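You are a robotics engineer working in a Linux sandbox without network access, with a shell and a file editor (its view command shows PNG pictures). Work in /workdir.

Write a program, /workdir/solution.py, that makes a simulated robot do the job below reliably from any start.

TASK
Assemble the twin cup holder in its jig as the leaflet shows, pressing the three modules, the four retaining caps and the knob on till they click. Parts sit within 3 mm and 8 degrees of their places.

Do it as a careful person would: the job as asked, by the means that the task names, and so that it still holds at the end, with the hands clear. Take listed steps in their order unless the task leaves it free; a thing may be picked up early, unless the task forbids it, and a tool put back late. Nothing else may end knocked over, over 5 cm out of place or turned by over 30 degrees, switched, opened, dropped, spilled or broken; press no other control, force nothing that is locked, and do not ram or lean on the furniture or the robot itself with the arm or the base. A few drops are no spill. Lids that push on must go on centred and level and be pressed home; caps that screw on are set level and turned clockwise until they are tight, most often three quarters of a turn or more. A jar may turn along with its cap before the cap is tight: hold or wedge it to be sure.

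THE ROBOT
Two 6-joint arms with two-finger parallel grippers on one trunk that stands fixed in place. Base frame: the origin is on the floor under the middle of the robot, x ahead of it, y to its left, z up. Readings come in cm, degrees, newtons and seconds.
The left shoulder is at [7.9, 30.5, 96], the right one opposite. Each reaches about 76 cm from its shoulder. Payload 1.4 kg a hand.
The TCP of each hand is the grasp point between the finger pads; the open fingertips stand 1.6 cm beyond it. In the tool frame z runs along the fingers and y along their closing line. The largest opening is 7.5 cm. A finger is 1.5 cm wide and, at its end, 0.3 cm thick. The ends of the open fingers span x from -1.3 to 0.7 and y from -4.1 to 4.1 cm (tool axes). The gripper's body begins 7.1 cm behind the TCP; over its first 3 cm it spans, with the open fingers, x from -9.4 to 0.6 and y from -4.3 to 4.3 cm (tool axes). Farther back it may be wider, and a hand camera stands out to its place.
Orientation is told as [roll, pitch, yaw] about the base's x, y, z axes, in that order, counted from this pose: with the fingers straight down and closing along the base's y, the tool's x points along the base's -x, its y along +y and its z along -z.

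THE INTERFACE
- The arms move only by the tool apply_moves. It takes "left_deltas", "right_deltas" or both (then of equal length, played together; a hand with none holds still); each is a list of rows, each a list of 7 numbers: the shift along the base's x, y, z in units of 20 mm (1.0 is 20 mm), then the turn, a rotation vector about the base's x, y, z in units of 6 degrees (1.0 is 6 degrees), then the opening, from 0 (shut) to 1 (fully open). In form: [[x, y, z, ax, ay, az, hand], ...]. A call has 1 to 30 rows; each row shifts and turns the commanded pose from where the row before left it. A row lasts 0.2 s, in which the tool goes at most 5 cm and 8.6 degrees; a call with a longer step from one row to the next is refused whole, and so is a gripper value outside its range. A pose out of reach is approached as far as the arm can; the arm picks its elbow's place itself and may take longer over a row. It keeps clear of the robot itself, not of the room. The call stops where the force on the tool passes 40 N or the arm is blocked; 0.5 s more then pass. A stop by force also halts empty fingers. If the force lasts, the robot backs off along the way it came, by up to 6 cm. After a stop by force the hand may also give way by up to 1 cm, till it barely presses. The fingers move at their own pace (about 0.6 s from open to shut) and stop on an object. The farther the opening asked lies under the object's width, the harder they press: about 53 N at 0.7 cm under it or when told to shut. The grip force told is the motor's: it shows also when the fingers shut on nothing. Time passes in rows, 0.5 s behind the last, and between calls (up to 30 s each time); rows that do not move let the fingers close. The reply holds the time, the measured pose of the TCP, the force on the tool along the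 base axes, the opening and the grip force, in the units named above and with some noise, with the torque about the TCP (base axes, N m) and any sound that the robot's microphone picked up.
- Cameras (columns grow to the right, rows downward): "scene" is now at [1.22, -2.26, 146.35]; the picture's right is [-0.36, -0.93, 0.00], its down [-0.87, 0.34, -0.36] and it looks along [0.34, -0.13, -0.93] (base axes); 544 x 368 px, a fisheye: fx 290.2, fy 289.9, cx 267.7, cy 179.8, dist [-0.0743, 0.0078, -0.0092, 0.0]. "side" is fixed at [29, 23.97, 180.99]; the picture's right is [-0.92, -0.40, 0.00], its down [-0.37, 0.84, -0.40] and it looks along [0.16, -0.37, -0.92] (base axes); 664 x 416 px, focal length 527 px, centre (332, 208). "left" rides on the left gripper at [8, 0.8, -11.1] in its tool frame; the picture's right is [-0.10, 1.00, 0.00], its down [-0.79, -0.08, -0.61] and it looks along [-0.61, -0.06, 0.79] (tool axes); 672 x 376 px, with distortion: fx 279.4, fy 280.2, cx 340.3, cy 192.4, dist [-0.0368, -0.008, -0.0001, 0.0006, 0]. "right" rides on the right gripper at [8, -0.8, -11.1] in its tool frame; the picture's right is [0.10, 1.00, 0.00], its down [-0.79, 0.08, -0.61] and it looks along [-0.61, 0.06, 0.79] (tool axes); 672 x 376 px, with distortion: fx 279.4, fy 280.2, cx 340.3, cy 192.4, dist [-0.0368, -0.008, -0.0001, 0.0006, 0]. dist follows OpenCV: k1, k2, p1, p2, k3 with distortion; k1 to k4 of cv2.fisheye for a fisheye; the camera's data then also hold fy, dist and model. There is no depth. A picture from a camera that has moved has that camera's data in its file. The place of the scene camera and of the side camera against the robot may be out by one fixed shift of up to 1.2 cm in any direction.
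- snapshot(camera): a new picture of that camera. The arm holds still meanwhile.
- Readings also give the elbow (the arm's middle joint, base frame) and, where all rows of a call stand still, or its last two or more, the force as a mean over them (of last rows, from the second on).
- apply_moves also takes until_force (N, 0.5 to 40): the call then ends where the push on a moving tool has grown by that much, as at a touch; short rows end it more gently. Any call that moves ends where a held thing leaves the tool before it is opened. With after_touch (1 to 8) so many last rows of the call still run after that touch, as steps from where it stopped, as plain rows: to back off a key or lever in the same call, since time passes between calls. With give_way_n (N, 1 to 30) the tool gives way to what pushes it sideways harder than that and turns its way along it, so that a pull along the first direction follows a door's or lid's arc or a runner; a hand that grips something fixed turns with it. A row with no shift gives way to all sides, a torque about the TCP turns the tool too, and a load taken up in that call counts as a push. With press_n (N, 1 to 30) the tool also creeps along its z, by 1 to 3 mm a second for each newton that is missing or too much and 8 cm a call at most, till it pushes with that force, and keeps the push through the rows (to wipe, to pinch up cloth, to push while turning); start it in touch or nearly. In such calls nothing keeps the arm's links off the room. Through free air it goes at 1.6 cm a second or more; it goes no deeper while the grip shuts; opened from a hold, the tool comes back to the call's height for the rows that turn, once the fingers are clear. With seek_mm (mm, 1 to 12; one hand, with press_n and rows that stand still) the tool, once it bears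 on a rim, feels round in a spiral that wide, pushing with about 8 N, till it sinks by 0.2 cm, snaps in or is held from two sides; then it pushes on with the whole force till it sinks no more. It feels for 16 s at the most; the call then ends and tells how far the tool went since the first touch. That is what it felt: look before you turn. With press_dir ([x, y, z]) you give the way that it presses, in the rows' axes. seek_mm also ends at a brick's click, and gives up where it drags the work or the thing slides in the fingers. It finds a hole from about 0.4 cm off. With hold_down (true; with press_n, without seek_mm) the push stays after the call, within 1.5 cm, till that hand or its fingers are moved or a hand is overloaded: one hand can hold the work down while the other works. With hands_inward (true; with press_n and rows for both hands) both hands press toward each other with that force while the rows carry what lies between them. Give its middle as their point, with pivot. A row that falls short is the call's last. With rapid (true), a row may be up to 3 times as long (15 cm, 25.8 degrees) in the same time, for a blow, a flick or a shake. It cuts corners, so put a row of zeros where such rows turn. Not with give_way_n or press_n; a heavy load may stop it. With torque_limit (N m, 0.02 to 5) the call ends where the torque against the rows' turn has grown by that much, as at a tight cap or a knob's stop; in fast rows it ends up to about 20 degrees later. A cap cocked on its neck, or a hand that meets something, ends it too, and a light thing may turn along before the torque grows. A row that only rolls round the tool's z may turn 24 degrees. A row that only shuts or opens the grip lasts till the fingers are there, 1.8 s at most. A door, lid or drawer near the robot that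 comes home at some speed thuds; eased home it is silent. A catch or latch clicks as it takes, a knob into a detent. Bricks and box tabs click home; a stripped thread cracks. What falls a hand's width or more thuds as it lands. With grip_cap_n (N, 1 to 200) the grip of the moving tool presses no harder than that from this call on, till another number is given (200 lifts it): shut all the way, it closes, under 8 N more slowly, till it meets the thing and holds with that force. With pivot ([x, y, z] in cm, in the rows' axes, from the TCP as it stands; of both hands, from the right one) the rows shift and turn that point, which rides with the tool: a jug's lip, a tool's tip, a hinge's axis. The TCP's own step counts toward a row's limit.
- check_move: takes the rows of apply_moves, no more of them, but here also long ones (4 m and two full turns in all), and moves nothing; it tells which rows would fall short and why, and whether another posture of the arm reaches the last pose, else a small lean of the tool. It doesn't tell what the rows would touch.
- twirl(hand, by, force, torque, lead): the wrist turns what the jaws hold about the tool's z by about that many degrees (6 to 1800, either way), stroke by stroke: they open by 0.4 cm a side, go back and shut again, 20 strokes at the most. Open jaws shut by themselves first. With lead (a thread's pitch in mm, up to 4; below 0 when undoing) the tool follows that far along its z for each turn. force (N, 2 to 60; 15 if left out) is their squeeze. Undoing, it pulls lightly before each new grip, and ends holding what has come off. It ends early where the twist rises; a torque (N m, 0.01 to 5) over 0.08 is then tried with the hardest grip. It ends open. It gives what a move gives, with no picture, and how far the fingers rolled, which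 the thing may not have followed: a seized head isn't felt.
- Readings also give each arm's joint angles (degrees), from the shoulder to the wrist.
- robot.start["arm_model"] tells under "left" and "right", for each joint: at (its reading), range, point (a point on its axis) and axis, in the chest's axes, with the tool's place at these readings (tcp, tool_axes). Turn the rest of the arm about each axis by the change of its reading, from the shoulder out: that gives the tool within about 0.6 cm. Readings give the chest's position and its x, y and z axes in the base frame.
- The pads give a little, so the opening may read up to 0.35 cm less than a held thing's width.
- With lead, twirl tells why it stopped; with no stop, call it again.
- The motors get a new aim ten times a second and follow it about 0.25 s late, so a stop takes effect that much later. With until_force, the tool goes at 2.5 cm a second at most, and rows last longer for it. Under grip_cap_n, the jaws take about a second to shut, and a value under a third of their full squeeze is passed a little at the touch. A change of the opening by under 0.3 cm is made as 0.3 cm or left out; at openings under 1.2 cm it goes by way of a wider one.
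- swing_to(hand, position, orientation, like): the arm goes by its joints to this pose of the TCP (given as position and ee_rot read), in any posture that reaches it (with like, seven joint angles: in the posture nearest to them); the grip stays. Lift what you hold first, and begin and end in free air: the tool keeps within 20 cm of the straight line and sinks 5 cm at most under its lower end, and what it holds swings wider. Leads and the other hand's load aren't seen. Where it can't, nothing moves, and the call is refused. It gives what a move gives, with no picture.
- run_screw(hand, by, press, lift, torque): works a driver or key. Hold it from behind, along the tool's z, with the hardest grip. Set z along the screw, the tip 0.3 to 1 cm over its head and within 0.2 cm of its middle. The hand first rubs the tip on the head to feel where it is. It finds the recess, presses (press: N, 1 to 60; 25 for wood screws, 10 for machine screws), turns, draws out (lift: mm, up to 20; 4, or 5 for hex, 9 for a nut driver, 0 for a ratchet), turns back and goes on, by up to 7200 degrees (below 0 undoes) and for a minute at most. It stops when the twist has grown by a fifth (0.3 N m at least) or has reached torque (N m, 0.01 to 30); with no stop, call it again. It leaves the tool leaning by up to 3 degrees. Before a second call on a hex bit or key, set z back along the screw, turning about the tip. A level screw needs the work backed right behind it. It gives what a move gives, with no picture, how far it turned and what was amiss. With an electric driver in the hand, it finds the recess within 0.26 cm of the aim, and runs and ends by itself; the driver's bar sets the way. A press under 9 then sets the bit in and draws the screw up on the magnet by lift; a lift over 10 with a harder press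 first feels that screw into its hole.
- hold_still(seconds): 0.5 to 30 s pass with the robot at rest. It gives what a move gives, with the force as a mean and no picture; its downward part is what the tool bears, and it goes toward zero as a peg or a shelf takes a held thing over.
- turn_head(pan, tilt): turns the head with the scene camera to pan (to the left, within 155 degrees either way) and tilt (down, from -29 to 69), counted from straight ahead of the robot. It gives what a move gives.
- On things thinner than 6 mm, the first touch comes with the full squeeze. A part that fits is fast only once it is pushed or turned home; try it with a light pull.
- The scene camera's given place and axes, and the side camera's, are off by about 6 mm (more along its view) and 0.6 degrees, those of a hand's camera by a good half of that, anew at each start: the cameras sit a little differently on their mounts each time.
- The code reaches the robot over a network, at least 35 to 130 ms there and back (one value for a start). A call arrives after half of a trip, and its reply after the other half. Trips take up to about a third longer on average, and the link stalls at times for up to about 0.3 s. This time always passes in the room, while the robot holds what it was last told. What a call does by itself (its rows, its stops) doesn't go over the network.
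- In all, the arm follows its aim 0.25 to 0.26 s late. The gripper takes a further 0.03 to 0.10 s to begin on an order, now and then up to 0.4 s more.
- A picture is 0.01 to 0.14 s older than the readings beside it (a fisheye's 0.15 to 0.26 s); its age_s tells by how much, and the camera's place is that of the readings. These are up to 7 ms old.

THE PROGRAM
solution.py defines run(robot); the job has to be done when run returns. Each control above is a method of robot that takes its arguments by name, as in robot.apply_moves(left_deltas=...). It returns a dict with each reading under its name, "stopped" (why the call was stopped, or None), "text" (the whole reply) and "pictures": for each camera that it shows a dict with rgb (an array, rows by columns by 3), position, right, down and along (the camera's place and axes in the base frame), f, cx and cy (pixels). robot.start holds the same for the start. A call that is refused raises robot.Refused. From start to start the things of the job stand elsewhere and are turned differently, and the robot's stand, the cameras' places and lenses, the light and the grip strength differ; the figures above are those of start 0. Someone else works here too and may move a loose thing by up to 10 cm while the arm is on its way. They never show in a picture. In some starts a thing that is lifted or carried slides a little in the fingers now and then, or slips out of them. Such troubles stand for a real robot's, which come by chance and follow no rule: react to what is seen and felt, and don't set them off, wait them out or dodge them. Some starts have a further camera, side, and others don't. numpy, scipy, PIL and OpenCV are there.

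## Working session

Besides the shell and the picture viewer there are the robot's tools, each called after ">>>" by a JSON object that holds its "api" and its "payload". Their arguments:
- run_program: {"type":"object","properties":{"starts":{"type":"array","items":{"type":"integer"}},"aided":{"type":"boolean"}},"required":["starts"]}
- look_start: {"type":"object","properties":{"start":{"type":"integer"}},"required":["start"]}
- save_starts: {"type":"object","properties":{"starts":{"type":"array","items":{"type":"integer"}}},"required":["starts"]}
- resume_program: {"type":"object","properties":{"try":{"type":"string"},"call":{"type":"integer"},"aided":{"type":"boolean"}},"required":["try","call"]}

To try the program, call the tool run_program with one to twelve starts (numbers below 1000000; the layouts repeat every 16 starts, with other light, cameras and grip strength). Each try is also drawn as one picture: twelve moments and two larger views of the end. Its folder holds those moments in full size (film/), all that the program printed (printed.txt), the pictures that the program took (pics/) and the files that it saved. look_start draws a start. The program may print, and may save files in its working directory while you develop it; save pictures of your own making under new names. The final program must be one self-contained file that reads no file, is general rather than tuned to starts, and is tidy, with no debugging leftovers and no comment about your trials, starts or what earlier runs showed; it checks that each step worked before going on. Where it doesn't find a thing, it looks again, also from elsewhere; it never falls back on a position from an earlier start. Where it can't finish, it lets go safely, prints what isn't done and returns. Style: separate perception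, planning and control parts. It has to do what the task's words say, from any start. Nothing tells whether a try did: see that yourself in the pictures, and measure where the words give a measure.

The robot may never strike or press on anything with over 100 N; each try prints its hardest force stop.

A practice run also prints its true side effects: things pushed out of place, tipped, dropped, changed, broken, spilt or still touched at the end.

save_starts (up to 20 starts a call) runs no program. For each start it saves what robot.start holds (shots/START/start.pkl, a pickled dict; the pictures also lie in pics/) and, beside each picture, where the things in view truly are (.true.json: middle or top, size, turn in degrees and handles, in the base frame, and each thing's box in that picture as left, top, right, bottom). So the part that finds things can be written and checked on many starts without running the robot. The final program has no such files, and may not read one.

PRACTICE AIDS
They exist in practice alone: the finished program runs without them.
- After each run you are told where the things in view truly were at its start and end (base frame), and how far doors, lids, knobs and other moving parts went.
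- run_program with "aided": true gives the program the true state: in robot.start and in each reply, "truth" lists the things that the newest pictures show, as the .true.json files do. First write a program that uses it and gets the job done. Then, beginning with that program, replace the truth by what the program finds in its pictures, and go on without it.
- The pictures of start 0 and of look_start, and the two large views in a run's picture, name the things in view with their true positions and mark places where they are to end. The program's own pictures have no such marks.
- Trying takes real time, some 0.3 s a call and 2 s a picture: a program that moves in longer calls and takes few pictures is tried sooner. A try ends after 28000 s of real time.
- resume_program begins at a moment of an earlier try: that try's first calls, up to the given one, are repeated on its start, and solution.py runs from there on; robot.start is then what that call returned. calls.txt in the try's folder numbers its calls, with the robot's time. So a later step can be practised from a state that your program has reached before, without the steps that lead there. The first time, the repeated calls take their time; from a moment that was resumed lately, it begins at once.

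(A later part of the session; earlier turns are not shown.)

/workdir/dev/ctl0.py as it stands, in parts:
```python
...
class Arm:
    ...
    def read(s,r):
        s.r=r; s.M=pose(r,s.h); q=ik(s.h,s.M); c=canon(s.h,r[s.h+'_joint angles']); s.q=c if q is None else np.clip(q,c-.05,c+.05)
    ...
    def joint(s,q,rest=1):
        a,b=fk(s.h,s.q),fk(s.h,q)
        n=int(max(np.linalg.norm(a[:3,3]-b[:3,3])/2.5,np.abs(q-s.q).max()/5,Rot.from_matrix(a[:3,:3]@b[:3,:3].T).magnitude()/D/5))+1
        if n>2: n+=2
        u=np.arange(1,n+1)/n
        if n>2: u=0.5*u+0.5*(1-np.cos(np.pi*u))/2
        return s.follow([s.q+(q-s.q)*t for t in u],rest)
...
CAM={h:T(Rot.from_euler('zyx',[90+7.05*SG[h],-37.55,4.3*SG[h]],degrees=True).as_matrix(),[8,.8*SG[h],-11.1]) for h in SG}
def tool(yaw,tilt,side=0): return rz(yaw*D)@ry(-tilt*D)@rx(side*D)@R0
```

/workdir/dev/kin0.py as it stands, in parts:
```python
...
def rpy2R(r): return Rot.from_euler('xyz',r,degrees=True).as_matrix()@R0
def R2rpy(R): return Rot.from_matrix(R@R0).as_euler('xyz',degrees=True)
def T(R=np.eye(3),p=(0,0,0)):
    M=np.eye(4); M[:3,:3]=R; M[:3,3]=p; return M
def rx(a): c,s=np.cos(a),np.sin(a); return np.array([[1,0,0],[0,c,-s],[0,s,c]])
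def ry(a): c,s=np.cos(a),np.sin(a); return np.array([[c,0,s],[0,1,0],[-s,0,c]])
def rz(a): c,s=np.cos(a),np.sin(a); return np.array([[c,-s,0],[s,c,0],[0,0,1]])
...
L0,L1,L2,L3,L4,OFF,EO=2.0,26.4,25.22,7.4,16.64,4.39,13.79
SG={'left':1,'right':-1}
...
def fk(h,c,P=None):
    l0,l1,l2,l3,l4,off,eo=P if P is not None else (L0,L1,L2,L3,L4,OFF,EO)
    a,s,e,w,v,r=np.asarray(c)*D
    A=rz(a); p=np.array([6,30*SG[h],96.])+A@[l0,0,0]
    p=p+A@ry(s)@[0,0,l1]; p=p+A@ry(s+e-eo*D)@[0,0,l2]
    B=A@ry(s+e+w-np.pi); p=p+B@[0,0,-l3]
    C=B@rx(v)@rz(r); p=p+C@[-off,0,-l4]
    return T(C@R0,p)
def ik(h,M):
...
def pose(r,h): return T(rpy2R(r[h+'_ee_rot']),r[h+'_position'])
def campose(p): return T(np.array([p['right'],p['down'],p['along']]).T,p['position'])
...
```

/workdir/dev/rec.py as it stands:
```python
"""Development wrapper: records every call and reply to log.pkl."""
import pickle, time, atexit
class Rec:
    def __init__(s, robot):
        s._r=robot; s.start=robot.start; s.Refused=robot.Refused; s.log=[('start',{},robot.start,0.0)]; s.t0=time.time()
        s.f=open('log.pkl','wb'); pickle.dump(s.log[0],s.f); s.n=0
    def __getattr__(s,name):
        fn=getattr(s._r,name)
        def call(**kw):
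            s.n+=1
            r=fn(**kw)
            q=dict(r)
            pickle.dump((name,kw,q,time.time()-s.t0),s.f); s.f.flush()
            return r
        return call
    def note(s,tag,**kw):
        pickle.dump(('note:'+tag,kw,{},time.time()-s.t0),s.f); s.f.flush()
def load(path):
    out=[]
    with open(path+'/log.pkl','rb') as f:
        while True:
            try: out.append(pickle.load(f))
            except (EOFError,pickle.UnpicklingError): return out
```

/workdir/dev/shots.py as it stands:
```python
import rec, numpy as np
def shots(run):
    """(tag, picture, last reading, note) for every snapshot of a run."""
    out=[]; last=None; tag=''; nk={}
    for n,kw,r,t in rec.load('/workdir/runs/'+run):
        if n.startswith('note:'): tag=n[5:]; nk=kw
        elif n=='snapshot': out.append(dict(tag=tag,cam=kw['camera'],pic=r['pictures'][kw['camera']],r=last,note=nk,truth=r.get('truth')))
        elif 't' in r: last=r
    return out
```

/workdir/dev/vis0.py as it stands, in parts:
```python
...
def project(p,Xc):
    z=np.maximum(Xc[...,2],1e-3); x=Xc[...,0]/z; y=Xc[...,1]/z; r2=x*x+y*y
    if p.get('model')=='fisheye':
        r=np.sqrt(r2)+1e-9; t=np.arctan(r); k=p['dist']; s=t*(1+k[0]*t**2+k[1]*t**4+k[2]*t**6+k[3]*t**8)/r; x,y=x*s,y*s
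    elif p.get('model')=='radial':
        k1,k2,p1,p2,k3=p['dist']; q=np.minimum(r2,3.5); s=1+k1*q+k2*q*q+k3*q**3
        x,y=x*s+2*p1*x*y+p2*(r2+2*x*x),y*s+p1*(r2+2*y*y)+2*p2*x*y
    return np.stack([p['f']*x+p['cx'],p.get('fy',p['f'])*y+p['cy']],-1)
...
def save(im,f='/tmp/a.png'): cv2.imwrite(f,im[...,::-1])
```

View /tmp/a.png

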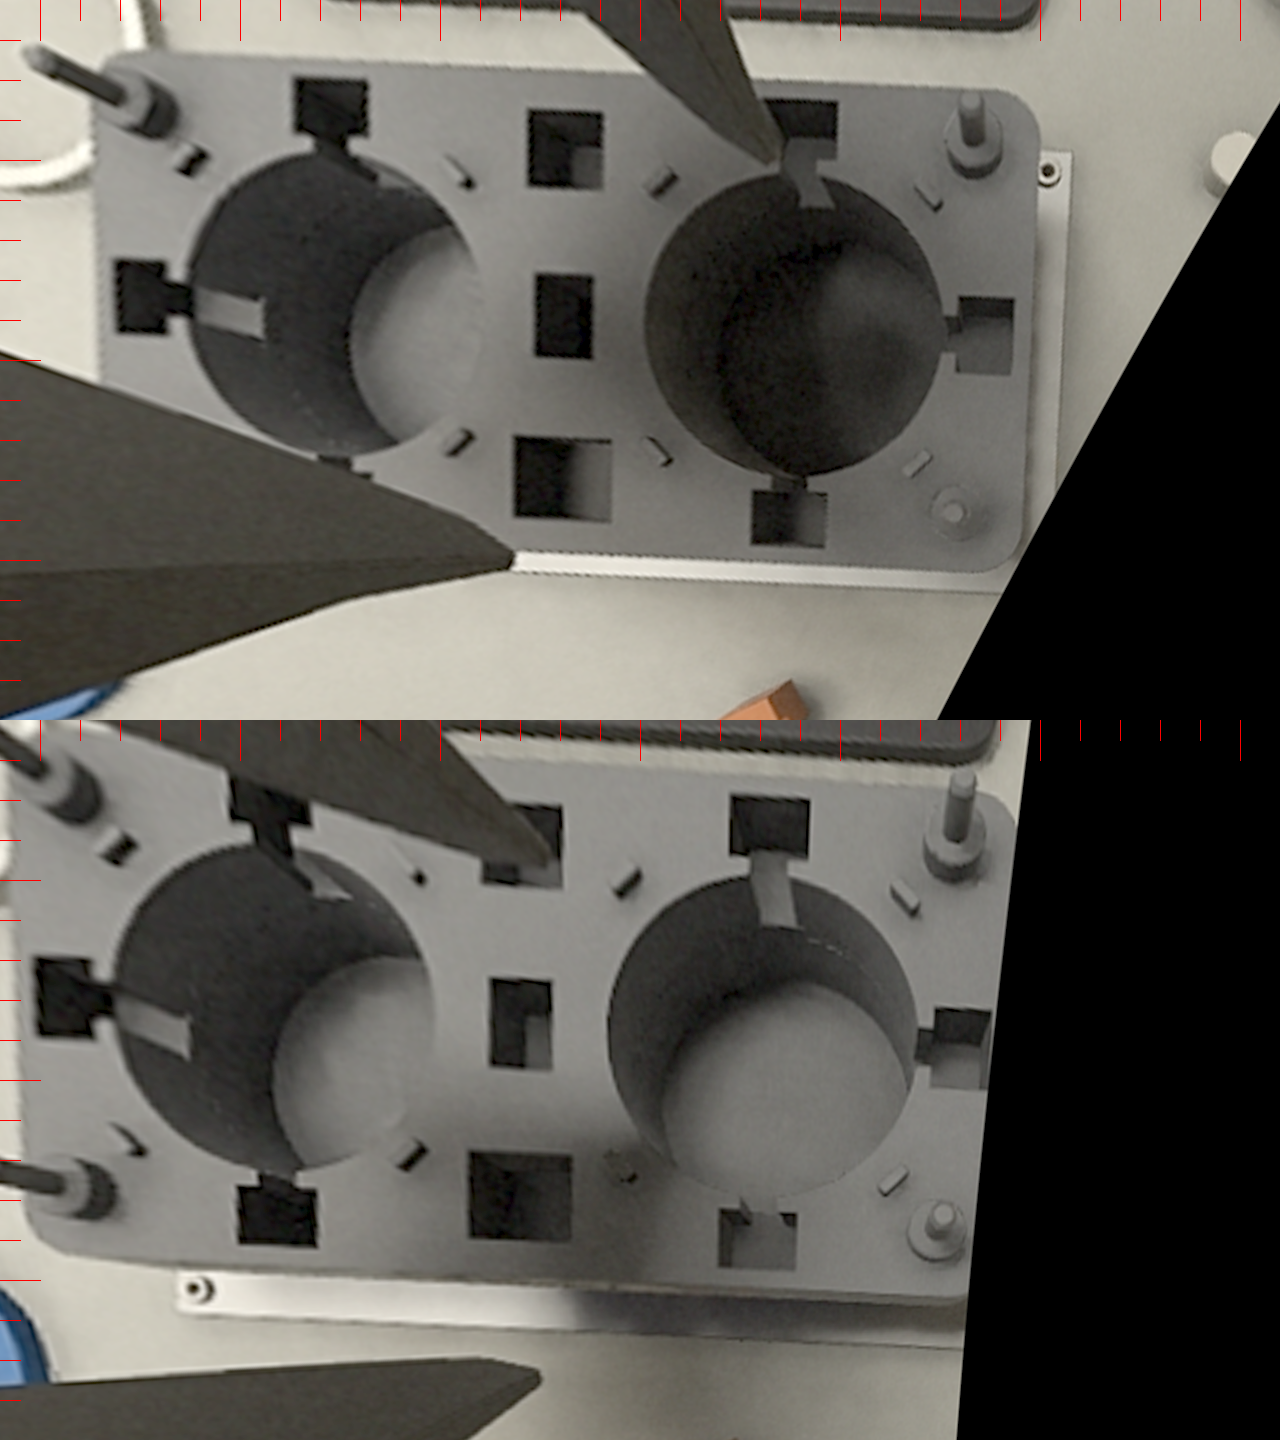

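```bash
cd /workdir; cat > dev/hb.py <<'E'
import sys; sys.path.insert(0,'/workdir/dev')
from shots import *; from vis0 import *
from scipy.optimize import least_squares
import pickle
np.set_printoptions(precision=3,suppress=True,linewidth=170)
P0=dict(wx=5.6,wr=3.7,pr0=4.05,pr1=5.45,pw=.93,sw=.45,lx=.73,ly=1.05,dx=.94,dy0=3.15,dy1=5.05,cx=1.23,cy0=-5.15,cy1=-3.05,ox=11.6,oy=5.9,orr=1.4)
def seg(a,b,n):
    a,b=np.array(a,float),np.array(b,float); t=(np.arange(n)+1)/(n+1); d=(b-a)/np.linalg.norm(b-a)
    return np.c_[a+t[:,None]*(b-a),np.tile(d,(n,1))]
def arc(c,r,a0,a1,n):
    t=np.radians(np.linspace(a0,a1,n)); s=np.sign(a1-a0)
    return np.c_[c[0]+r*np.cos(t),c[1]+r*np.sin(t),-s*np.sin(t),s*np.cos(t)]
def rect(x0,x1,y0,y1,n=6): return np.vstack([seg((x0,y0),(x1,y0),n),seg((x1,y0),(x1,y1),n),seg((x1,y1),(x0,y1),n),seg((x0,y1),(x0,y0),n)])
def model(p):
    g=type('g',(),p); E=[]
    for s in (-1,1):
        c=np.array([s*g.wx,0])
        for k in range(4): E.append(arc(c,g.wr,k*90+12,k*90+78,16))
        for a in (90,270,0 if s>0 else 180):
            e=np.vstack([seg((g.pr0,-g.pw),(g.pr1,-g.pw),4),seg((g.pr1,-g.pw),(g.pr1,g.pw),6),seg((g.pr1,g.pw),(g.pr0,g.pw),4),seg((g.pr0,g.pw),(g.pr0,g.sw),1),seg((g.pr0,-g.sw),(g.pr0,-g.pw),1),seg((g.pr0,g.sw),(g.wr,g.sw),1),seg((g.wr,-g.sw),(g.pr0,-g.sw),1)])
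            R=rz(a*D)[:2,:2]; E.append(np.c_[e[:,:2]@R.T+c,e[:,2:]@R.T])
    E+=[rect(-g.lx,g.lx,-g.ly,g.ly),rect(-g.dx,g.dx,g.dy0,g.dy1),rect(-g.cx,g.cx,g.cy0,g.cy1)]
    a,b=g.ox-g.orr,g.oy-g.orr
    E+=[seg((-a,-g.oy),(a,-g.oy),30),seg((a,g.oy),(-a,g.oy),30),seg((g.ox,-b),(g.ox,b),14),seg((-g.ox,b),(-g.ox,-b),14)]
    for k,(u,v) in enumerate([(1,1),(-1,1),(-1,-1),(1,-1)]): E.append(arc((u*a,v*b),g.orr,k*90+20,k*90+70,3))
    E=np.vstack(E); z=np.zeros(len(E)); return np.c_[E[:,:2],z],np.c_[E[:,2:],z]
def exp6(v): return T(Rot.from_rotvec(v[3:]).as_matrix(),v[:3])
MASK=np.zeros((376,672),'u1')
cv2.fillPoly(MASK,[np.array([[120,305],[160,245],[262,148],[276,150],[264,300],[345,296],[345,335],[405,335],[408,165],[422,162],[545,300],[480,376],[130,376]])],1)
def normals(p,M,X,Tn):
    u=project(p,app(M,X)); t=project(p,app(M,X+.01*Tn))-u; t/=np.linalg.norm(t,axis=1)[:,None]; return u,np.c_[t[:,1],-t[:,0]]
def vis(u):
    ok=(u[:,0]>4)&(u[:,0]<667)&(u[:,1]>4)&(u[:,1]<371); ui=np.clip(u.round().astype(int),0,[671,375]); return ok&(MASK[ui[:,1],ui[:,0]]==0)
def prof(G,u,n,R,st=.5):
    s=np.arange(-R-1,R+1.01,st); t=np.c_[-n[:,1],n[:,0]]; o=0
    for k in (-1,0,1):
        q=(u[:,None]+s[None,:,None]*n[:,None]+k*t[:,None]).astype('f4'); o=o+cv2.remap(G,q[...,0],q[...,1],cv2.INTER_CUBIC,borderMode=cv2.BORDER_REPLICATE)/3
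    k=int(1/st); return s[k:-k],(o[:,2*k:]-o[:,:-2*k])/2
def find(G,u,n,R,thr=.02):
    s,g=prof(G,u,n,R); a=np.abs(g); pk=np.zeros_like(a); m=(a[:,1:-1]>a[:,:-2])&(a[:,1:-1]>=a[:,2:]); pk[:,1:-1]=a[:,1:-1]*m
    k=(np.sqrt(pk)*np.exp(-(s/R)**2)).argmax(1).clip(1,len(s)-2); i=np.arange(len(u)); l,c,r=a[i,k-1],a[i,k],a[i,k+1]
    return s[k]+.5*.5*(l-r)/np.minimum(l-2*c+r,-1e-9),pk[i,k]>thr,g[i,k]
def gray(p): return np.log(p['rgb'].astype('f4').mean(2)+25)
def coarse(p,M,X,Tn):
    G=cv2.GaussianBlur(gray(p),(0,0),1.5); gx=cv2.Sobel(G,-1,1,0)/8*(1-MASK); gy=cv2.Sobel(G,-1,0,1)/8*(1-MASK); best=[]
    sh=np.stack(np.meshgrid(np.arange(-45,46,2),np.arange(-45,46,2)),-1).reshape(-1,2)
    for yaw in (-6,-3,0,3,6):
      for dz in (-1.2,0,1.2):
        N=M@T(rz(yaw*D),[0,0,dz]); u,n=normals(p,N,X,Tn); k=vis(u); u,n=u[k],n[k]; q=(u[None]+sh[:,None]).astype('f4')
        sc=np.minimum(np.abs(cv2.remap(gx,q[...,0],q[...,1],0)*n[:,0]+cv2.remap(gy,q[...,0],q[...,1],0)*n[:,1]),.04).mean(1)
        j=sc.argmax(); best.append((sc[j],N,sh[j],k))
    sc,N,d,k=max(best,key=lambda b:b[0]); u=project(p,app(N,X[k]))+d
    v=least_squares(lambda v:(project(p,app(N@exp6(v),X[k]))-u).ravel(),np.zeros(6)).x
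    return N@exp6(v)
def refine(p,M,X,Tn,Rs=(8,6,4,3,2,2)):
    G=gray(p)
    for R in Rs:
        u,n=normals(p,M,X,Tn); d,ok,g=find(G,u,n,R); ok&=vis(u); tg=u+d[:,None]*n
        s=least_squares(lambda v:((project(p,app(M@exp6(v),X[ok]))-tg[ok])*n[ok]).sum(1),np.zeros(6),loss='cauchy',f_scale=R/5); M=M@exp6(s.x)
    return M,ok,tg,n,s.fun
if __name__=='__main__':
    S=[s for s in shots('005_start0') if s['tag']=='house']; H=T(rz(-92*D),[50.3,-17.5,80]); X,Tn=model(P0); Ms=[]
    for s in S: p=s['pic']; Ms.append(coarse(p,inv(campose(p))@H,X,Tn))
    keys=[k for k in P0 if k!='ox']; P=dict(P0)
    for it in range(3):
        X,Tn=model(P); F=[refine(s['pic'],M,X,Tn) for s,M in zip(S,Ms)]; Ms=[f[0] for f in F]
        good=[i for i,f in enumerate(F) if np.median(np.abs(f[4]))<.45]
        def res(v):
            Q=dict(P); Q.update(zip(keys,v)); X,_=model(Q); o=[]
            for j,i in enumerate(good):
                M,ok,tg,n,_=F[i]; o.append(((project(S[i]['pic'],app(M@exp6(v[len(keys)+6*j:][:6]),X[ok]))-tg[ok])*n[ok]).sum(1))
            return np.concatenate(o)
        r=least_squares(res,np.r_[[P[k] for k in keys],np.zeros(6*len(good))],loss='cauchy',f_scale=.3,max_nfev=8); P.update(zip(keys,r.x))
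        print(len(good),np.median(np.abs(r.fun)),{k:round(float(v),3) for k,v in P.items()})
    for s,f in zip(S,F):
        W=campose(s['pic'])@f[0]; print(f[1].sum(),np.median(np.abs(f[4])).round(2),W[:3,3],Rot.from_matrix(W[:3,:3]).as_euler('xyz',degrees=True))
    pickle.dump((P,Ms,good),open('/workdir/dev/hb.pkl','wb'))
E
time python3 dev/hb.py
```

```text
26 0.11999426364388624 {'wx': 5.668, 'wr': 3.678, 'pr0': 4.033, 'pr1': 5.415, 'pw': 0.929, 'sw': 0.446, 'lx': 0.732, 'ly': 1.028, 'dx': 0.924, 'dy0': 3.055, 'dy1': 4.77, 'cx': 1.233, 'cy0': -5.106, 'cy1': -2.978, 'ox': 11.6, 'oy': 5.859, 'orr': 1.352}
26 0.10491473752129424 {'wx': 5.682, 'wr': 3.682, 'pr0': 4.039, 'pr1': 5.422, 'pw': 0.93, 'sw': 0.446, 'lx': 0.734, 'ly': 1.029, 'dx': 0.929, 'dy0': 3.056, 'dy1': 4.833, 'cx': 1.237, 'cy0': -4.985, 'cy1': -2.946, 'ox': 11.6, 'oy': 5.866, 'orr': 1.321}
26 0.09637704309868192 {'wx': 5.692, 'wr': 3.688, 'pr0': 4.046, 'pr1': 5.431, 'pw': 0.932, 'sw': 0.446, 'lx': 0.735, 'ly': 1.031, 'dx': 0.93, 'dy0': 3.062, 'dy1': 4.915, 'cx': 1.239, 'cy0': -5.024, 'cy1': -2.95, 'ox': 11.6, 'oy': 5.875, 'orr': 1.285}
368 0.1 [ 51.342 -16.635  80.684] [  4.426   1.139 -92.428]
318 0.12 [ 50.743 -16.385  80.879] [  3.948   1.554 -92.423]
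317 0.1 [ 50.839 -17.707  80.194] [  2.956  -0.683 -92.377]
340 0.12 [ 51.057 -16.617  80.843] [  4.014   0.986 -92.425]
242 0.16 [ 50.456 -16.255  80.416] [  4.023   1.277 -92.366]
283 0.1 [ 51.683 -17.203  81.638] [  5.095   1.525 -92.753]
341 0.08 [ 51.344 -16.869  80.28 ] [  4.018   0.669 -92.683]
387 0.11 [ 51.12  -17.387  80.515] [  3.919  -0.293 -92.633]
379 0.11 [ 50.84  -15.986  80.917] [  4.827   2.697 -92.282]
310 0.09 [ 51.002 -17.466  80.325] [  3.425  -0.294 -92.572]
375 0.11 [ 51.387 -16.035  80.234] [  5.012   1.607 -92.037]
327 0.12 [ 51.291 -16.684  80.799] [  5.297   1.418 -92.525]
344 0.11 [ 51.013 -17.222  80.252] [  4.085  -0.054 -92.643]
354 0.13 [ 51.546 -17.509  80.721] [  3.782  -0.245 -92.81 ]
386 0.12 [ 51.504 -16.809  81.166] [  4.715   0.924 -92.52 ]
344 0.09 [ 51.392 -18.058  79.922] [  2.77   -1.418 -92.533]
187 0.11 [ 51.526 -18.728  80.07 ] [  3.099  -2.13  -92.567]
365 0.13 [ 51.157 -16.762  80.466] [  3.57    0.394 -92.28 ]
335 0.09 [ 50.798 -16.563  81.164] [  4.638   1.716 -92.435]
371 0.09 [ 51.468 -17.475  80.32 ] [  3.707  -0.113 -92.717]
338 0.11 [ 51.182 -16.404  80.278] [  4.109   0.801 -92.342]
347 0.11 [ 51.377 -16.59   80.943] [  4.817   1.257 -92.457]
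245 0.09 [ 51.871 -17.265  80.16 ] [  4.571  -0.019 -92.615]
216 0.11 [ 51.877 -17.633  80.318] [  4.56   -0.498 -92.535]
332 0.11 [ 51.405 -17.967  80.236] [  3.362  -0.983 -92.399]
360 0.1 [ 51.264 -16.991  80.191] [  2.998  -0.644 -92.223]
real	0m17.029s
user	0m20.415s
sys	0m0.451s
```

```bash
cd /workdir; sed -i "s/keys=\[k for k in P0 if k!='ox'\]/keys=[k for k in P0 if k!='wx']/; s/^P0=dict.*/P0=dict(wx=5.7,wr=3.7,pr0=4.05,pr1=5.44,pw=.93,sw=.45,lx=.73,ly=1.03,dx=.93,dy0=3.07,dy1=4.93,cx=1.23,cy0=-5.03,cy1=-2.97,ox=11.6,oy=5.9,orr=1.25)/" dev/hb.py; python3 dev/hb.py | head -3; cat > dev/em.py <<'E'
import sys; sys.path.insert(0,'/workdir/dev')
from hb import *
from ctl0 import CAM
def frames(h,c):
    a,s,e,w,v,r=np.asarray(c)*D
    A=rz(a); p0=np.array([6,30*SG[h],96.]); p1=p0+A@[L0,0,0]; p2=p1+A@ry(s)@[0,0,L1]; p3=p2+A@ry(s+e-EO*D)@[0,0,L2]
    B=A@ry(s+e+w-np.pi); p4=p3+B@[0,0,-L3]; C=B@rx(v)@rz(r)
    return [p0,p1,p2,p3,p4,p4],[A[:,2],A[:,1],A[:,1],A[:,1],B[:,0],C[:,2]],B,C
def grav(h,c):
    P,Ax,B,C=frames(h,c)
    m=[(1,1.47,(P[1]+P[2])/2),(2,.98,(P[2]+P[3])/2),(3,.47,P[3]+B@[0,0,-5.5]),(4,.4,P[4]+C@[0,0,-1]),(5,.6,P[4]+C@[-1.,0,-8])]
    return np.array([sum(np.cross((x-P[j])/100,[0,0,-9.81*mm])@Ax[j] for k,mm,x in m if k>=j) for j in range(6)])
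if __name__=='__main__':
    P,Ms,good=pickle.load(open('/workdir/dev/hb.pkl','rb')); S=[s for s in shots('005_start0') if s['tag']=='house']; h='right'
    hist=pickle.load(open('/workdir/runs/005_start0/hist.pkl','rb'))[h]
    Q=[ik(h,pose(s['r'],h)) for s in S]; G=np.array([grav(h,q) for q in Q]); print(G.mean(0),G.std(0))
    Dr=[]
    for q in Q:
        x=min(hist,key=lambda x:np.abs(x[2]-q).sum()); Dr.append(np.sign(x[2]-x[0]))
    def fit(use):
        def res(v,raw=False):
            H=T(rz(v[3]*D),v[:3]); o=[]
            for q,g,d,M in zip(Q,G,Dr,Ms):
                dq=v[4:10]+('g' in use)*v[16:22]*g+('d' in use)*v[22:28]*d+('s' in use)*v[28:34]*np.tanh(g/.03)
                E=fk(h,q+dq); C=E@CAM[h]@exp6(np.r_[v[10:13],v[13:16]*D]); W=C@M
                Wt=W@inv(H)@E
                o.append(np.r_[Wt[:3,3]-E[:3,3],Rot.from_matrix(W[:3,:3]@H[:3,:3].T).as_rotvec()/D])
            o=np.array(o)
            if raw: return o
            return np.r_[(o/[.05,.05,.05,.2,.2,.2]).ravel(),v[4:10]/2,v[10:16]/.3,v[16:]/2]
        r=least_squares(res,np.r_[51,-17,80,-92.5,np.zeros(30)]); v=r.x
        print(use,'rms',res(v,True).std(0),'H',v[:4],'\n off',v[4:10],'cam',v[10:16],'\n g',v[16:22],'d',v[22:28],'s',v[28:34])
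    for u in ('','g','gd','gs','gsd'): fit(u)
    Hs=np.array([np.r_[x[1]-x[0],x[2]-x[1],x[3]-x[2],x[4]] for x in hist if x[3] is not None])
    for nm,k in (('big',Hs[:,18]>2),('small',Hs[:,18]<=2)):
        for j in range(6):
            print(nm,j,*[f'{"+" if s>0 else "-"} n{m.sum()} lag {np.mean(Hs[m,12+j]):.2f}±{np.std(Hs[m,12+j]):.2f}' for s in (1,-1) for m in [k&(Hs[:,j]*s>(1 if nm=='big' else .1))] if m.sum()])
E
python3 dev/em.py
```

```text
26 0.09079393765447362 {'wx': 5.7, 'wr': 3.695, 'pr0': 4.054, 'pr1': 5.442, 'pw': 0.933, 'sw': 0.447, 'lx': 0.736, 'ly': 1.033, 'dx': 0.931, 'dy0': 3.068, 'dy1': 4.928, 'cx': 1.24, 'cy0': -5.036, 'cy1': -2.958, 'ox': 11.59, 'oy': 5.889, 'orr': 1.211}
26 0.08968091020476779 {'wx': 5.7, 'wr': 3.695, 'pr0': 4.055, 'pr1': 5.442, 'pw': 0.933, 'sw': 0.447, 'lx': 0.736, 'ly': 1.034, 'dx': 0.931, 'dy0': 3.068, 'dy1': 4.928, 'cx': 1.241, 'cy0': -5.036, 'cy1': -2.958, 'ox': 11.589, 'oy': 5.888, 'orr': 1.21}
26 0.0897267890170472 {'wx': 5.7, 'wr': 3.695, 'pr0': 4.055, 'pr1': 5.442, 'pw': 0.933, 'sw': 0.447, 'lx': 0.736, 'ly': 1.034, 'dx': 0.931, 'dy0': 3.068, 'dy1': 4.928, 'cx': 1.241, 'cy0': -5.036, 'cy1': -2.958, 'ox': 11.589, 'oy': 5.888, 'orr': 1.209}
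[ 0.    10.274  4.901  0.144 -0.013  0.001] [0.    1.024 0.141 0.187 0.133 0.011]
 rms [0.079 0.139 0.102 0.185 0.245 0.186] H [ 48.507 -17.367  80.745 -89.876] 
 off [ 0.001 -1.062  0.752  4.349  0.997  2.689] cam [-0.155 -0.17   0.057 -0.022 -0.079 -0.098] 
 g [0. 0. 0. 0. 0. 0.] d [0. 0. 0. 0. 0. 0.] s [0. 0. 0. 0. 0. 0.]
g rms [0.077 0.124 0.09  0.178 0.208 0.187] H [ 48.282 -17.426  81.819 -89.772] 
 off [ 0.    -3.095  4.171  5.883  1.011  2.786] cam [-0.154 -0.115  0.012 -0.047 -0.074 -0.089] 
 g [ 0.     0.109 -0.866  1.473 -0.014  0.891] d [0. 0. 0. 0. 0. 0.] s [0. 0. 0. 0. 0. 0.]
gd rms [0.05  0.035 0.026 0.177 0.139 0.062] H [ 48.676 -17.302  81.221 -89.841] 
 off [-0.    -1.923  1.276  5.423  0.986  2.691] cam [-0.122 -0.121  0.008 -0.074 -0.043 -0.075] 
 g [ 0.     0.117 -0.417  0.842 -0.392 -0.071] d [-0.22  -0.132  0.037 -0.098 -0.051 -0.022] s [0. 0. 0. 0. 0. 0.]
gs rms [0.074 0.122 0.092 0.146 0.2   0.186] H [ 48.335 -17.414  81.672 -89.781] 
 off [ 0.001 -1.369  2.19   5.744  0.989  2.771] cam [-0.154 -0.138  0.041 -0.079 -0.059 -0.078] 
 g [-0.     0.092 -0.915  1.312 -1.403  0.065] d [ 0.  0. -0.  0. -0.  0.] s [-0.    -1.369  2.19   0.069  0.221  0.115]
gsd rms [0.048 0.031 0.028 0.14  0.139 0.054] H [ 48.73  -17.291  81.033 -89.849] 
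 off [-0.    -0.786  0.683  5.193  0.967  2.683] cam [-0.123 -0.145  0.037 -0.097 -0.033 -0.066] 
 g [ 0.     0.101 -0.427  0.678 -1.492  0.02 ] d [-0.215 -0.136  0.039 -0.077 -0.043 -0.023] s [ 0.    -0.786  0.683  0.075  0.181 -0.005]
big 0 + n25 lag 0.41±0.11 - n27 lag -0.58±0.66
big 1 + n40 lag 1.49±0.56 - n34 lag -1.66±0.46
big 2 + n38 lag 0.61±0.42 - n37 lag -1.01±0.53
big 3 + n39 lag 0.61±1.33 - n37 lag -1.11±1.18
big 4 + n26 lag 0.54±0.72 - n25 lag -0.84±0.60
big 5 + n25 lag 1.32±1.09 - n29 lag -0.58±0.14
small 0 + n12 lag 0.37±0.12 - n9 lag -0.35±0.14
small 1 + n18 lag 1.16±0.24 - n28 lag -1.62±0.43
small 2 + n29 lag 0.75±0.41 - n19 lag -0.99±0.31
small 3 + n19 lag 0.81±0.23 - n30 lag -0.87±0.27
small 4 + n4 lag 0.54±0.06 - n8 lag -0.58±0.09
small 5 + n29 lag 0.83±0.12 - n6 lag -0.40±0.10
```

```bash
cd /workdir
cat > solution.py <<'E'
import sys; sys.path.insert(0,'/workdir/dev')
import os, time, pickle, numpy as np
from rec import Rec
from ctl0 import *
def run(robot):
    robot=Rec(robot); A={h:Arm(robot,h) for h in SG}; rng=np.random.default_rng(0)
    def sync(h):
        a=A[h]; p=[round(float(v),2) for v in a.M[:3,3]]; o=[round(float(v),2) for v in R2rpy(a.M[:3,:3])]
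        a.read(robot.swing_to(hand=h,position=p,orientation=o)); a.cmd=T(rpy2R(o),p)
    def go(h,p,R,snap=True,tag=''):
        q=ik(h,T(R,p))
        if not ok(q): print('no',tag,np.round(p),None if q is None else q.round()); return False
        A[h].joint(q,2)
        if snap: robot.note(tag); robot.snapshot(camera=h)
        return True
    for h in A: sync(h)
    go('left',[40,14,95],tool(-65,40),False)
    h='right'
    for p,yaw,o in [([40,-2,95],0,1),([40,-2,95],0,0),([36,-6,95],90,.3),([36,-4,95],45,.3),([38,-1,95],-60,.3)]:
        A[h].open=o; go(h,p,tool(yaw,0),False); robot.note('hand'); robot.snapshot(camera='left')
    go('left',[40,25,95],tool(0,10),False)
    A[h].open=1
    for p,R in [([52,-19,92],tool(0,15)),([55,-22,88],tool(60,0,0)),([56,-24,88],tool(90,-20,25)),([58,-22,88],tool(20,25))]: go(h,p,R,tag='bezel')
    go(h,[50,-20,92],tool(0,15),False)
    for p,R in [([44,4,82],tool(0,10)),([42,2,81],tool(-60,0)),([45,16,80],tool(0,20)),([58,4,84],tool(-30,35))]: go('left',p,R,tag='mat')
    go('left',[40,25,95],tool(0,10),False)
    A[h].hist=[]
    for i in range(50):
        d=rng.normal(size=3)*rng.choice([.1,.3,1]); go(h,np.array([50,-20,92])+d if i%10==0 else A[h].M[:3,3]+d,tool(0,15),False)
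    pickle.dump({h:A[h].hist for h in A},open('hist.pkl','wb'))
    # contact
    a=A[h]; a.open=0; go(h,[47,-35,88],tool(0,15),False); go(h,[49,-35,78],tool(0,15),False)
    robot.note('touch'); p=np.array([49,-35,78.])
    for i in range(14):
        p[2]-=.4 if i<8 else .8; q=ik(h,T(tool(0,15),p)); 
        N=fk(h,q+np.where(q>a.q,a.up,a.dn)) if i==0 else T(a.cmd[:3,:3],a.cmd[:3,3]-[0,0,.4 if i<8 else .8])
        d=np.r_[(N[:3,3]-a.cmd[:3,3])/2,Rot.from_matrix(N[:3,:3]@a.cmd[:3,:3].T).as_rotvec()/D/6,0]; a.cmd=N
        r=robot.apply_moves(right_deltas=[d.tolist(),[0]*7,[0]*7,[0]*7]); a.read(r); robot.note('cmd',cmd=N)
        if r['stopped'] or abs(r['right_wrist_force'][2])>25: break
    robot.snapshot(camera=h)
    robot.apply_moves(right_deltas=[[0,0,1,0,0,0,0]]*4); sync(h); go(h,[49,-35,77],tool(0,15),False)
    robot.note('pressn')
    for f in (3,10,20): r=robot.apply_moves(right_deltas=[[0]*7]*10,press_n=f,press_dir=[0,0,-1]); print(f,r['t'],r['right_position'],r['right_ee_rot'],r['right_wrist_force'],r['stopped'],r['text'][-150:])
    r=robot.hold_still(seconds=.5); print(r['t'],r['right_position'],r['right_ee_rot'],r['right_wrist_force'])
    robot.apply_moves(right_deltas=[[0,0,1,0,0,0,0]]*4)
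E
```

```text
(no output)
```

>>> {"api": "run_program", "payload": {"starts": [0], "aided": true}}

```text
start 0: the program ran to its end; ended at 145 s after 94 calls; force stops 0; side effects: none; picture: runs/006_start0/film.png
truly, at the start (base frame, cm): blue well mat middle [41.3, 3.1, 74.4], turned 157.0 degrees; white light ring middle [59.1, 2.6, 74.4], turned 18.0 degrees; blue well mat middle [44.0, 15.5, 74.4], turned 63.0 degrees; white light ring middle [65.6, -39.3, 74.4], turned 86.0 degrees; orange grip finger middle [38.9, -21.6, 75.4], turned 28.0 degrees; orange grip finger middle [69.2, 7.1, 75.4], turned 62.0 degrees; orange grip finger middle [51.4, 11.9, 75.4], turned -92.0 degrees; orange grip finger middle [70.3, -1.2, 75.4], turned 152.0 degrees; orange grip finger middle [50.3, 7.5, 75.4], turned -14.0 degrees; orange grip finger middle [62.9, 13.5, 75.4], turned 179.0 degrees; black trim bezel middle [67.0, -17.5, 74.4], turned -90.0 degrees; black charger module middle [55.8, -44.2, 75.0], turned 15.0 degrees; yellow lamp module middle [47.7, -41.3, 74.7], turned -141.0 degrees; green dimmer module middle [38.2, -29.1, 74.9], turned -49.0 degrees; silver dimmer knob middle [35.8, -34.9, 74.7], turned -1.0 degrees; white retaining cap middle [35.6, -39.1, 74.6], turned 57.0 degrees
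truly, at the end (base frame, cm): blue well mat middle [41.3, 3.1, 74.4], turned 157.0 degrees; white light ring middle [59.1, 2.6, 74.4], turned 18.0 degrees; blue well mat middle [44.0, 15.5, 74.4], turned 63.0 degrees; white light ring middle [65.6, -39.3, 74.4], turned 86.0 degrees; orange grip finger middle [38.9, -21.6, 75.4], turned 28.0 degrees; orange grip finger middle [69.2, 7.1, 75.4], turned 62.0 degrees; orange grip finger middle [51.4, 11.9, 75.4], turned -92.0 degrees; orange grip finger middle [70.3, -1.2, 75.4], turned 152.0 degrees; orange grip finger middle [50.3, 7.5, 75.4], turned -14.0 degrees; orange grip finger middle [62.9, 13.5, 75.4], turned 179.0 degrees; black trim bezel middle [67.0, -17.5, 74.4], turned -90.0 degrees; black charger module middle [55.8, -44.2, 75.0], turned 15.0 degrees; yellow lamp module middle [47.7, -41.3, 74.7], turned -141.0 degrees; green dimmer module middle [38.2, -29.1, 74.9], turned -49.0 degrees; silver dimmer knob middle [35.8, -34.9, 74.7], turned -1.0 degrees; white retaining cap middle [35.6, -39.1, 74.6], turned 57.0 degrees
no  [40 -2 95] [ 36.  55.  31.  94.  -0. -36.]
no  [40 -2 95] [ 36.  55.  31.  94.  -0. -36.]
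no bezel [ 55 -22  88] None
no bezel [ 56 -24  88] None
no  [ 56. -18.  95.] None
no  [ 56. -20.  96.] None
no  [ 56. -18.  95.] None
no  [ 55. -19.  96.] None
no  [ 55. -18.  96.] None
no  [ 55. -18.  96.] None
3 137.2 [49.11, -34.99, 75.96] [0.0, -15.6, 0.2] [0.2, -0.6, 3.3] None z of: [130.0, -110.0]
chest position: [-0.0, 0.01, 96.0]
chest axes: [[1.0, 0.0, 0.0], [0.0, 1.0, 0.0], [0.0, 0.0, 1.0]]
head pan, tilt: [-21.2, 68.8]
10 139.7 [49.13, -34.98, 75.75] [-0.1, -15.6, 0.2] [-2.5, -1.5, 11.7] None 110.0]
chest position: [-0.02, 0.02, 96.0]
chest axes: [[1.0, 0.0, 0.0002], [0.0, 1.0, -0.0001], [-0.0002, 0.0001, 1.0]]
head pan, tilt: [-21.2, 68.8]
20 142.3 [49.13, -35.02, 75.56] [-0.1, -15.6, 0.2] [-8.2, 0.3, 21.5] None 110.0]
chest position: [-0.04, 0.03, 96.0]
chest axes: [[1.0, 0.0, 0.0004], [0.0, 1.0, -0.0002], [-0.0004, 0.0002, 1.0]]
head pan, tilt: [-21.2, 68.8]
143.4 [49.13, -35.02, 75.56] [-0.1, -15.6, 0.2] [-8.0, 0.2, 21.0]
```

```bash
cd /workdir; python3 - <<'E'
import sys; sys.path.insert(0,'dev')
from em import *
np.set_printoptions(precision=2,suppress=True,linewidth=170)
h='right'; hist=pickle.load(open('runs/006_start0/hist.pkl','rb'))[h]
Hs=np.array([np.r_[x[1]-x[0],x[2]-x[1],x[3]-x[2],x[4]] for x in hist if x[3] is not None])
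for j in range(6):
    print(j,*[f'| {"+" if s>0 else "-"}{lo} n{m.sum()} lag {np.mean(Hs[m,12+j]):.2f}±{np.std(Hs[m,12+j]):.2f}' for s in (1,-1) for lo,hi in ((.1,.6),(.6,2),(2,99)) for m in [(Hs[:,j]*s>lo)&(Hs[:,j]*s<=hi)] if m.sum()])
L=rec.load('runs/006_start0'); on=0
for i,(n,kw,r,t) in enumerate(L):
    if n=='note:cmd':
        r=L[i-1][2]; q=ik(h,pose(r,h)); dq=ik(h,kw['cmd'])-q; F=np.array(r['right_mean force']); print(r['right_position'],dq,F,r['right_ft_torque'],-jac(h,q)[:3].T@F)
S=shots('006_start0')
ims=[gam(s['pic']['rgb'][::-1,::-1],.5) for s in S if s['tag']=='hand']
save(np.vstack([np.hstack(ims[2:4]),np.hstack([ims[4],gam(S[5]['pic']['rgb'][::-1,::-1],.6)])]))
save(cv2.resize(cv2.imread('/tmp/a.png')[...,::-1],None,fx=1.4,fy=1.4,interpolation=cv2.INTER_CUBIC))
E
```

```text
0 | +0.1 n6 lag 0.33±0.11 | +0.6 n5 lag 0.46±0.07 | +2 n2 lag 0.16±0.06 | -0.1 n9 lag -0.38±0.12 | -0.6 n4 lag -0.37±0.11 | -2 n2 lag -0.11±0.19
1 | +0.1 n5 lag 1.37±0.16 | +0.6 n6 lag 1.32±0.21 | +2 n5 lag 1.18±0.26 | -0.1 n10 lag -1.69±0.20 | -0.6 n11 lag -2.01±0.24 | -2 n4 lag -2.08±0.20
2 | +0.1 n6 lag 0.86±0.14 | +0.6 n10 lag 1.08±0.53 | +2 n8 lag 1.09±0.37 | -0.1 n5 lag -1.21±0.23 | -0.6 n5 lag -0.81±0.28 | -2 n9 lag -0.88±0.48
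3 | +0.1 n5 lag 0.68±0.21 | +0.6 n4 lag 0.58±0.12 | +2 n7 lag 1.26±1.28 | -0.1 n6 lag -0.80±0.22 | -0.6 n14 lag -0.92±0.42 | -2 n5 lag -1.09±0.29
4 | +0.1 n15 lag 0.59±0.09 | +0.6 n1 lag 0.50±0.00 | -0.1 n10 lag -0.62±0.11 | -0.6 n2 lag -0.80±0.07
5 | +0.1 n18 lag 0.71±0.12 | +0.6 n6 lag 0.84±0.13 | +2 n1 lag 0.60±0.00 | -0.1 n11 lag -0.63±0.11 | -0.6 n3 lag -0.54±0.07 | -2 n2 lag -0.73±0.15
[49.14, -35.2, 77.65] [-0.17  1.23 -0.91 -0.82  0.5   0.75] [-4.25  0.65  1.3 ] [-0.01, 0.04, -0.04] [-0.06 -0.25 -1.31 -1.02 -0.02  0.03]
[49.34, -35.23, 77.33] [-0.18  1.18 -0.65 -0.73  0.58  0.78] [-3.53  0.49  1.2 ] [0.01, 0.06, -0.03] [-0.03 -0.17 -1.07 -0.84 -0.01  0.02]
[49.41, -35.22, 77.03] [-0.2   1.26 -0.53 -0.82  0.57  0.8 ] [-3.71  0.66  1.07] [0.0, 0.07, -0.06] [-0.09 -0.27 -1.18 -0.89 -0.04  0.03]
[49.52, -35.26, 76.73] [-0.16  1.33 -0.41 -0.81  0.54  0.76] [-3.09  0.64  1.5 ] [-0.01, 0.06, -0.03] [-0.12  0.02 -0.85 -0.73 -0.04  0.03]
[49.57, -35.23, 76.43] [-0.21  1.38 -0.24 -1.03  0.52  0.71] [-3.18  0.48  1.66] [-0.02, 0.06, -0.05] [-0.04  0.07 -0.85 -0.74 -0.02  0.02]
[49.63, -35.28, 75.99] [-0.15  1.22 -0.06 -1.06  0.51  0.66] [-3.08  0.58  1.86] [-0.03, 0.04, -0.02] [-0.09  0.15 -0.78 -0.72 -0.03  0.02]
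[49.64, -35.26, 75.95] [-0.18  1.68  0.07 -1.64  0.51  0.68] [-3.35  0.55  3.81] [-0.01, 0.06, -0.05] [-0.06  0.92 -0.43 -0.74 -0.02  0.02]
[49.65, -35.25, 75.91] [-0.19  2.14  0.19 -2.22  0.52  0.7 ] [-3.71  0.43  5.55] [-0.04, 0.04, -0.02] [ 0.01  1.58 -0.16 -0.78  0.    0.02]
[49.64, -35.28, 75.83] [-0.15  3.12  0.3  -3.31  0.51  0.66] [-5.01  0.78  9.  ] [-0.05, 0.09, -0.04] [-0.08  2.75  0.12 -1.02 -0.03  0.03]
[49.64, -35.25, 75.73] [-0.19  4.03  0.5  -4.53  0.53  0.7 ] [-6.86  0.89 12.97] [-0.02, 0.1, -0.04] [-0.03  4.04  0.31 -1.38 -0.01  0.04]
[49.66, -35.29, 75.66] [-0.15  4.96  0.76 -5.81  0.53  0.65] [-8.03  1.06 17.25] [-0.01, 0.19, -0.03] [-0.04  5.59  0.83 -1.58 -0.01  0.04]
[49.65, -35.3, 75.55] [-0.11  5.77  1.15 -7.32  0.45  0.6 ] [-8.5   0.93 20.98] [-0.05, 0.25, 0.02] [ 0.04  7.06  1.49 -1.63  0.01  0.04]
[49.67, -35.31, 75.48] [-0.11  6.69  1.43 -8.71  0.5   0.69] [-9.07  1.25 24.19] [0.02, 0.22, -0.02] [-0.06  8.28  1.98 -1.73 -0.03  0.05]
```

View /tmp/a.png

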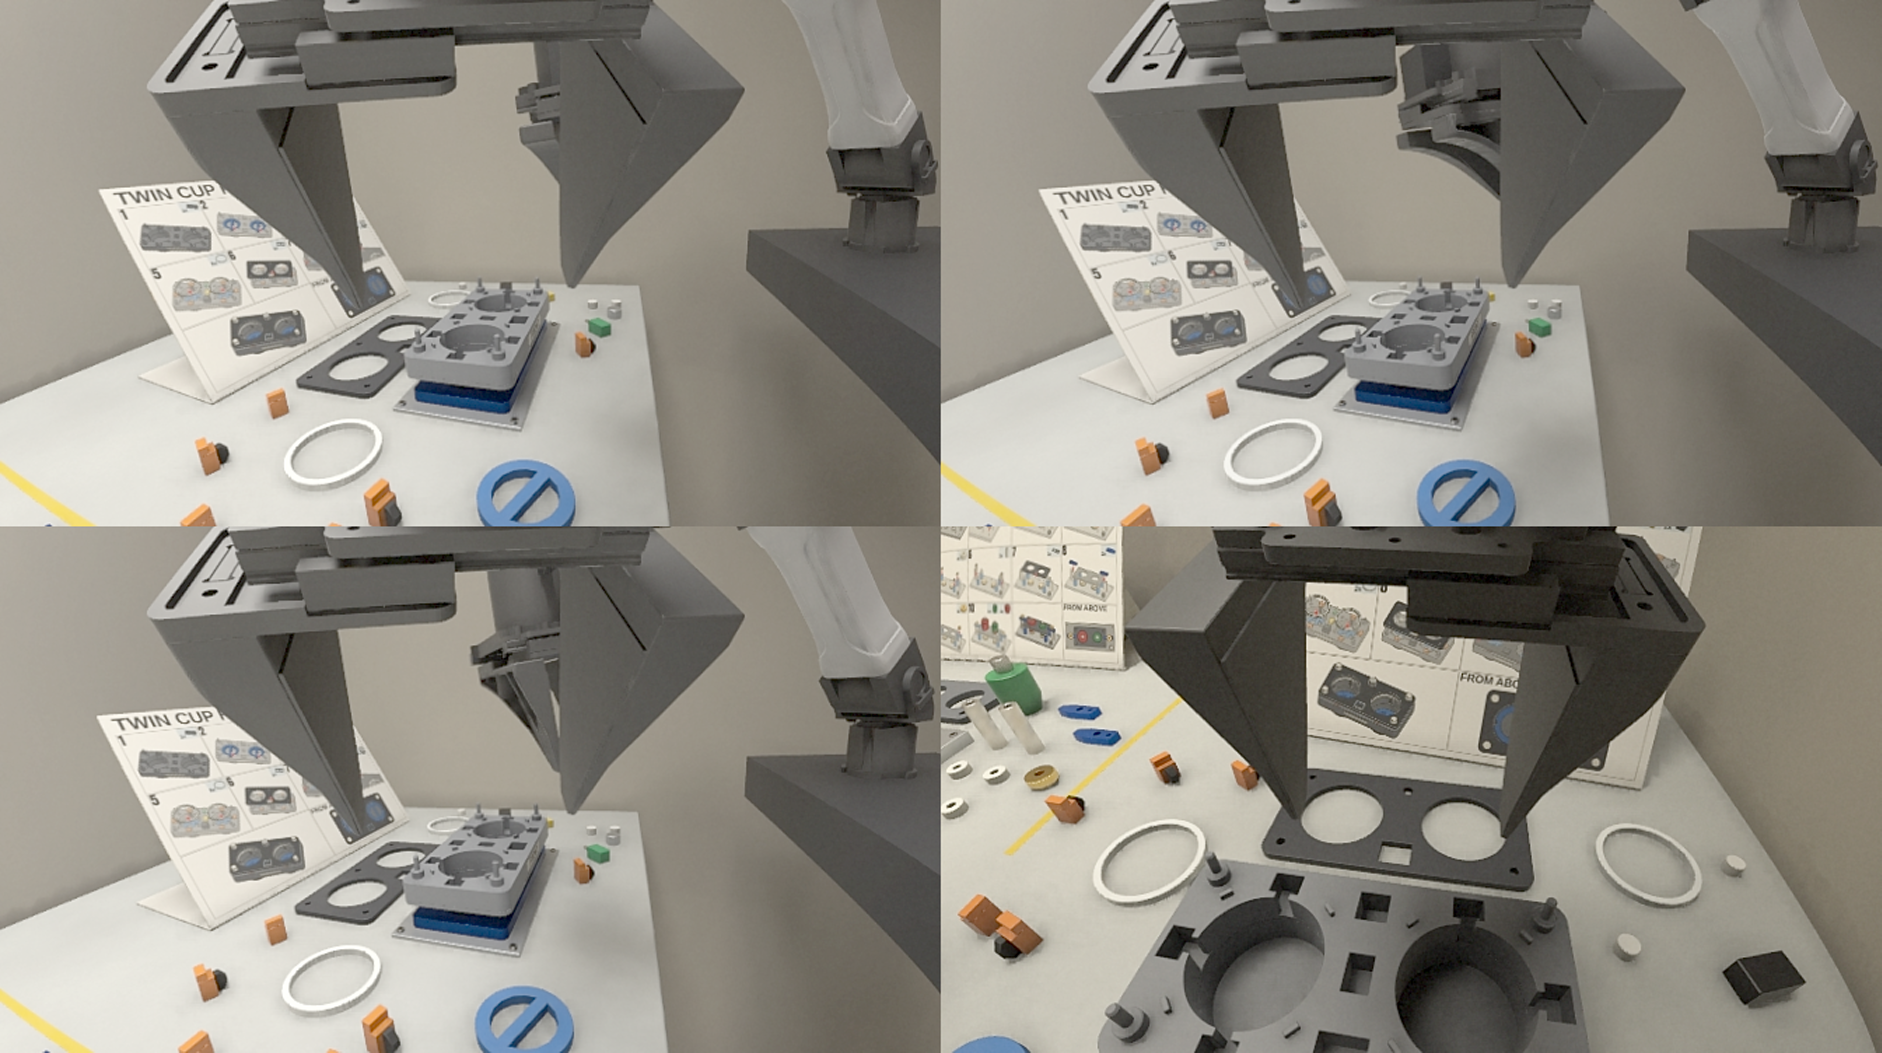

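```bash
cd /workdir; python3 - <<'E'
import sys; sys.path.insert(0,'dev')
from shots import *; from vis0 import *
S=[s for s in shots('005_start0') if s['tag']=='open']; print([s['note'] for s in S])
ims=[]
for i in (0,2,4):
    im=cv2.resize(gam(S[i]['pic']['rgb'][130:376,110:560],.5),None,fx=2.2,fy=2.2,interpolation=cv2.INTER_CUBIC)
    for x in range(150,560,50): cv2.putText(im,str(x),(int((x-110+.5)*2.2),12),0,.4,(255,0,0)); cv2.line(im,(int((x-110+.5)*2.2),0),(int((x-110+.5)*2.2),20),(255,0,0))
    for y in range(150,376,50): cv2.putText(im,str(y),(0,int((y-130+.5)*2.2)),0,.4,(255,0,0)); cv2.line(im,(0,int((y-130+.5)*2.2)),(20,int((y-130+.5)*2.2)),(255,0,0))
    ims.append(im)
z=np.hstack([cv2.resize(gam(S[i]['pic']['rgb'][140:240,x:x+60],.5),(330,541),interpolation=cv2.INTER_CUBIC) for i,x in ((0,235),(0,390),(4,312))])
save(np.vstack([np.hstack(ims[:2]),np.hstack([ims[2],z])]))
E
```

```text
[{'w': 7.5}, {'w': 5.61}, {'w': 3.81}, {'w': 1.89}, {'w': 0.0}]
```

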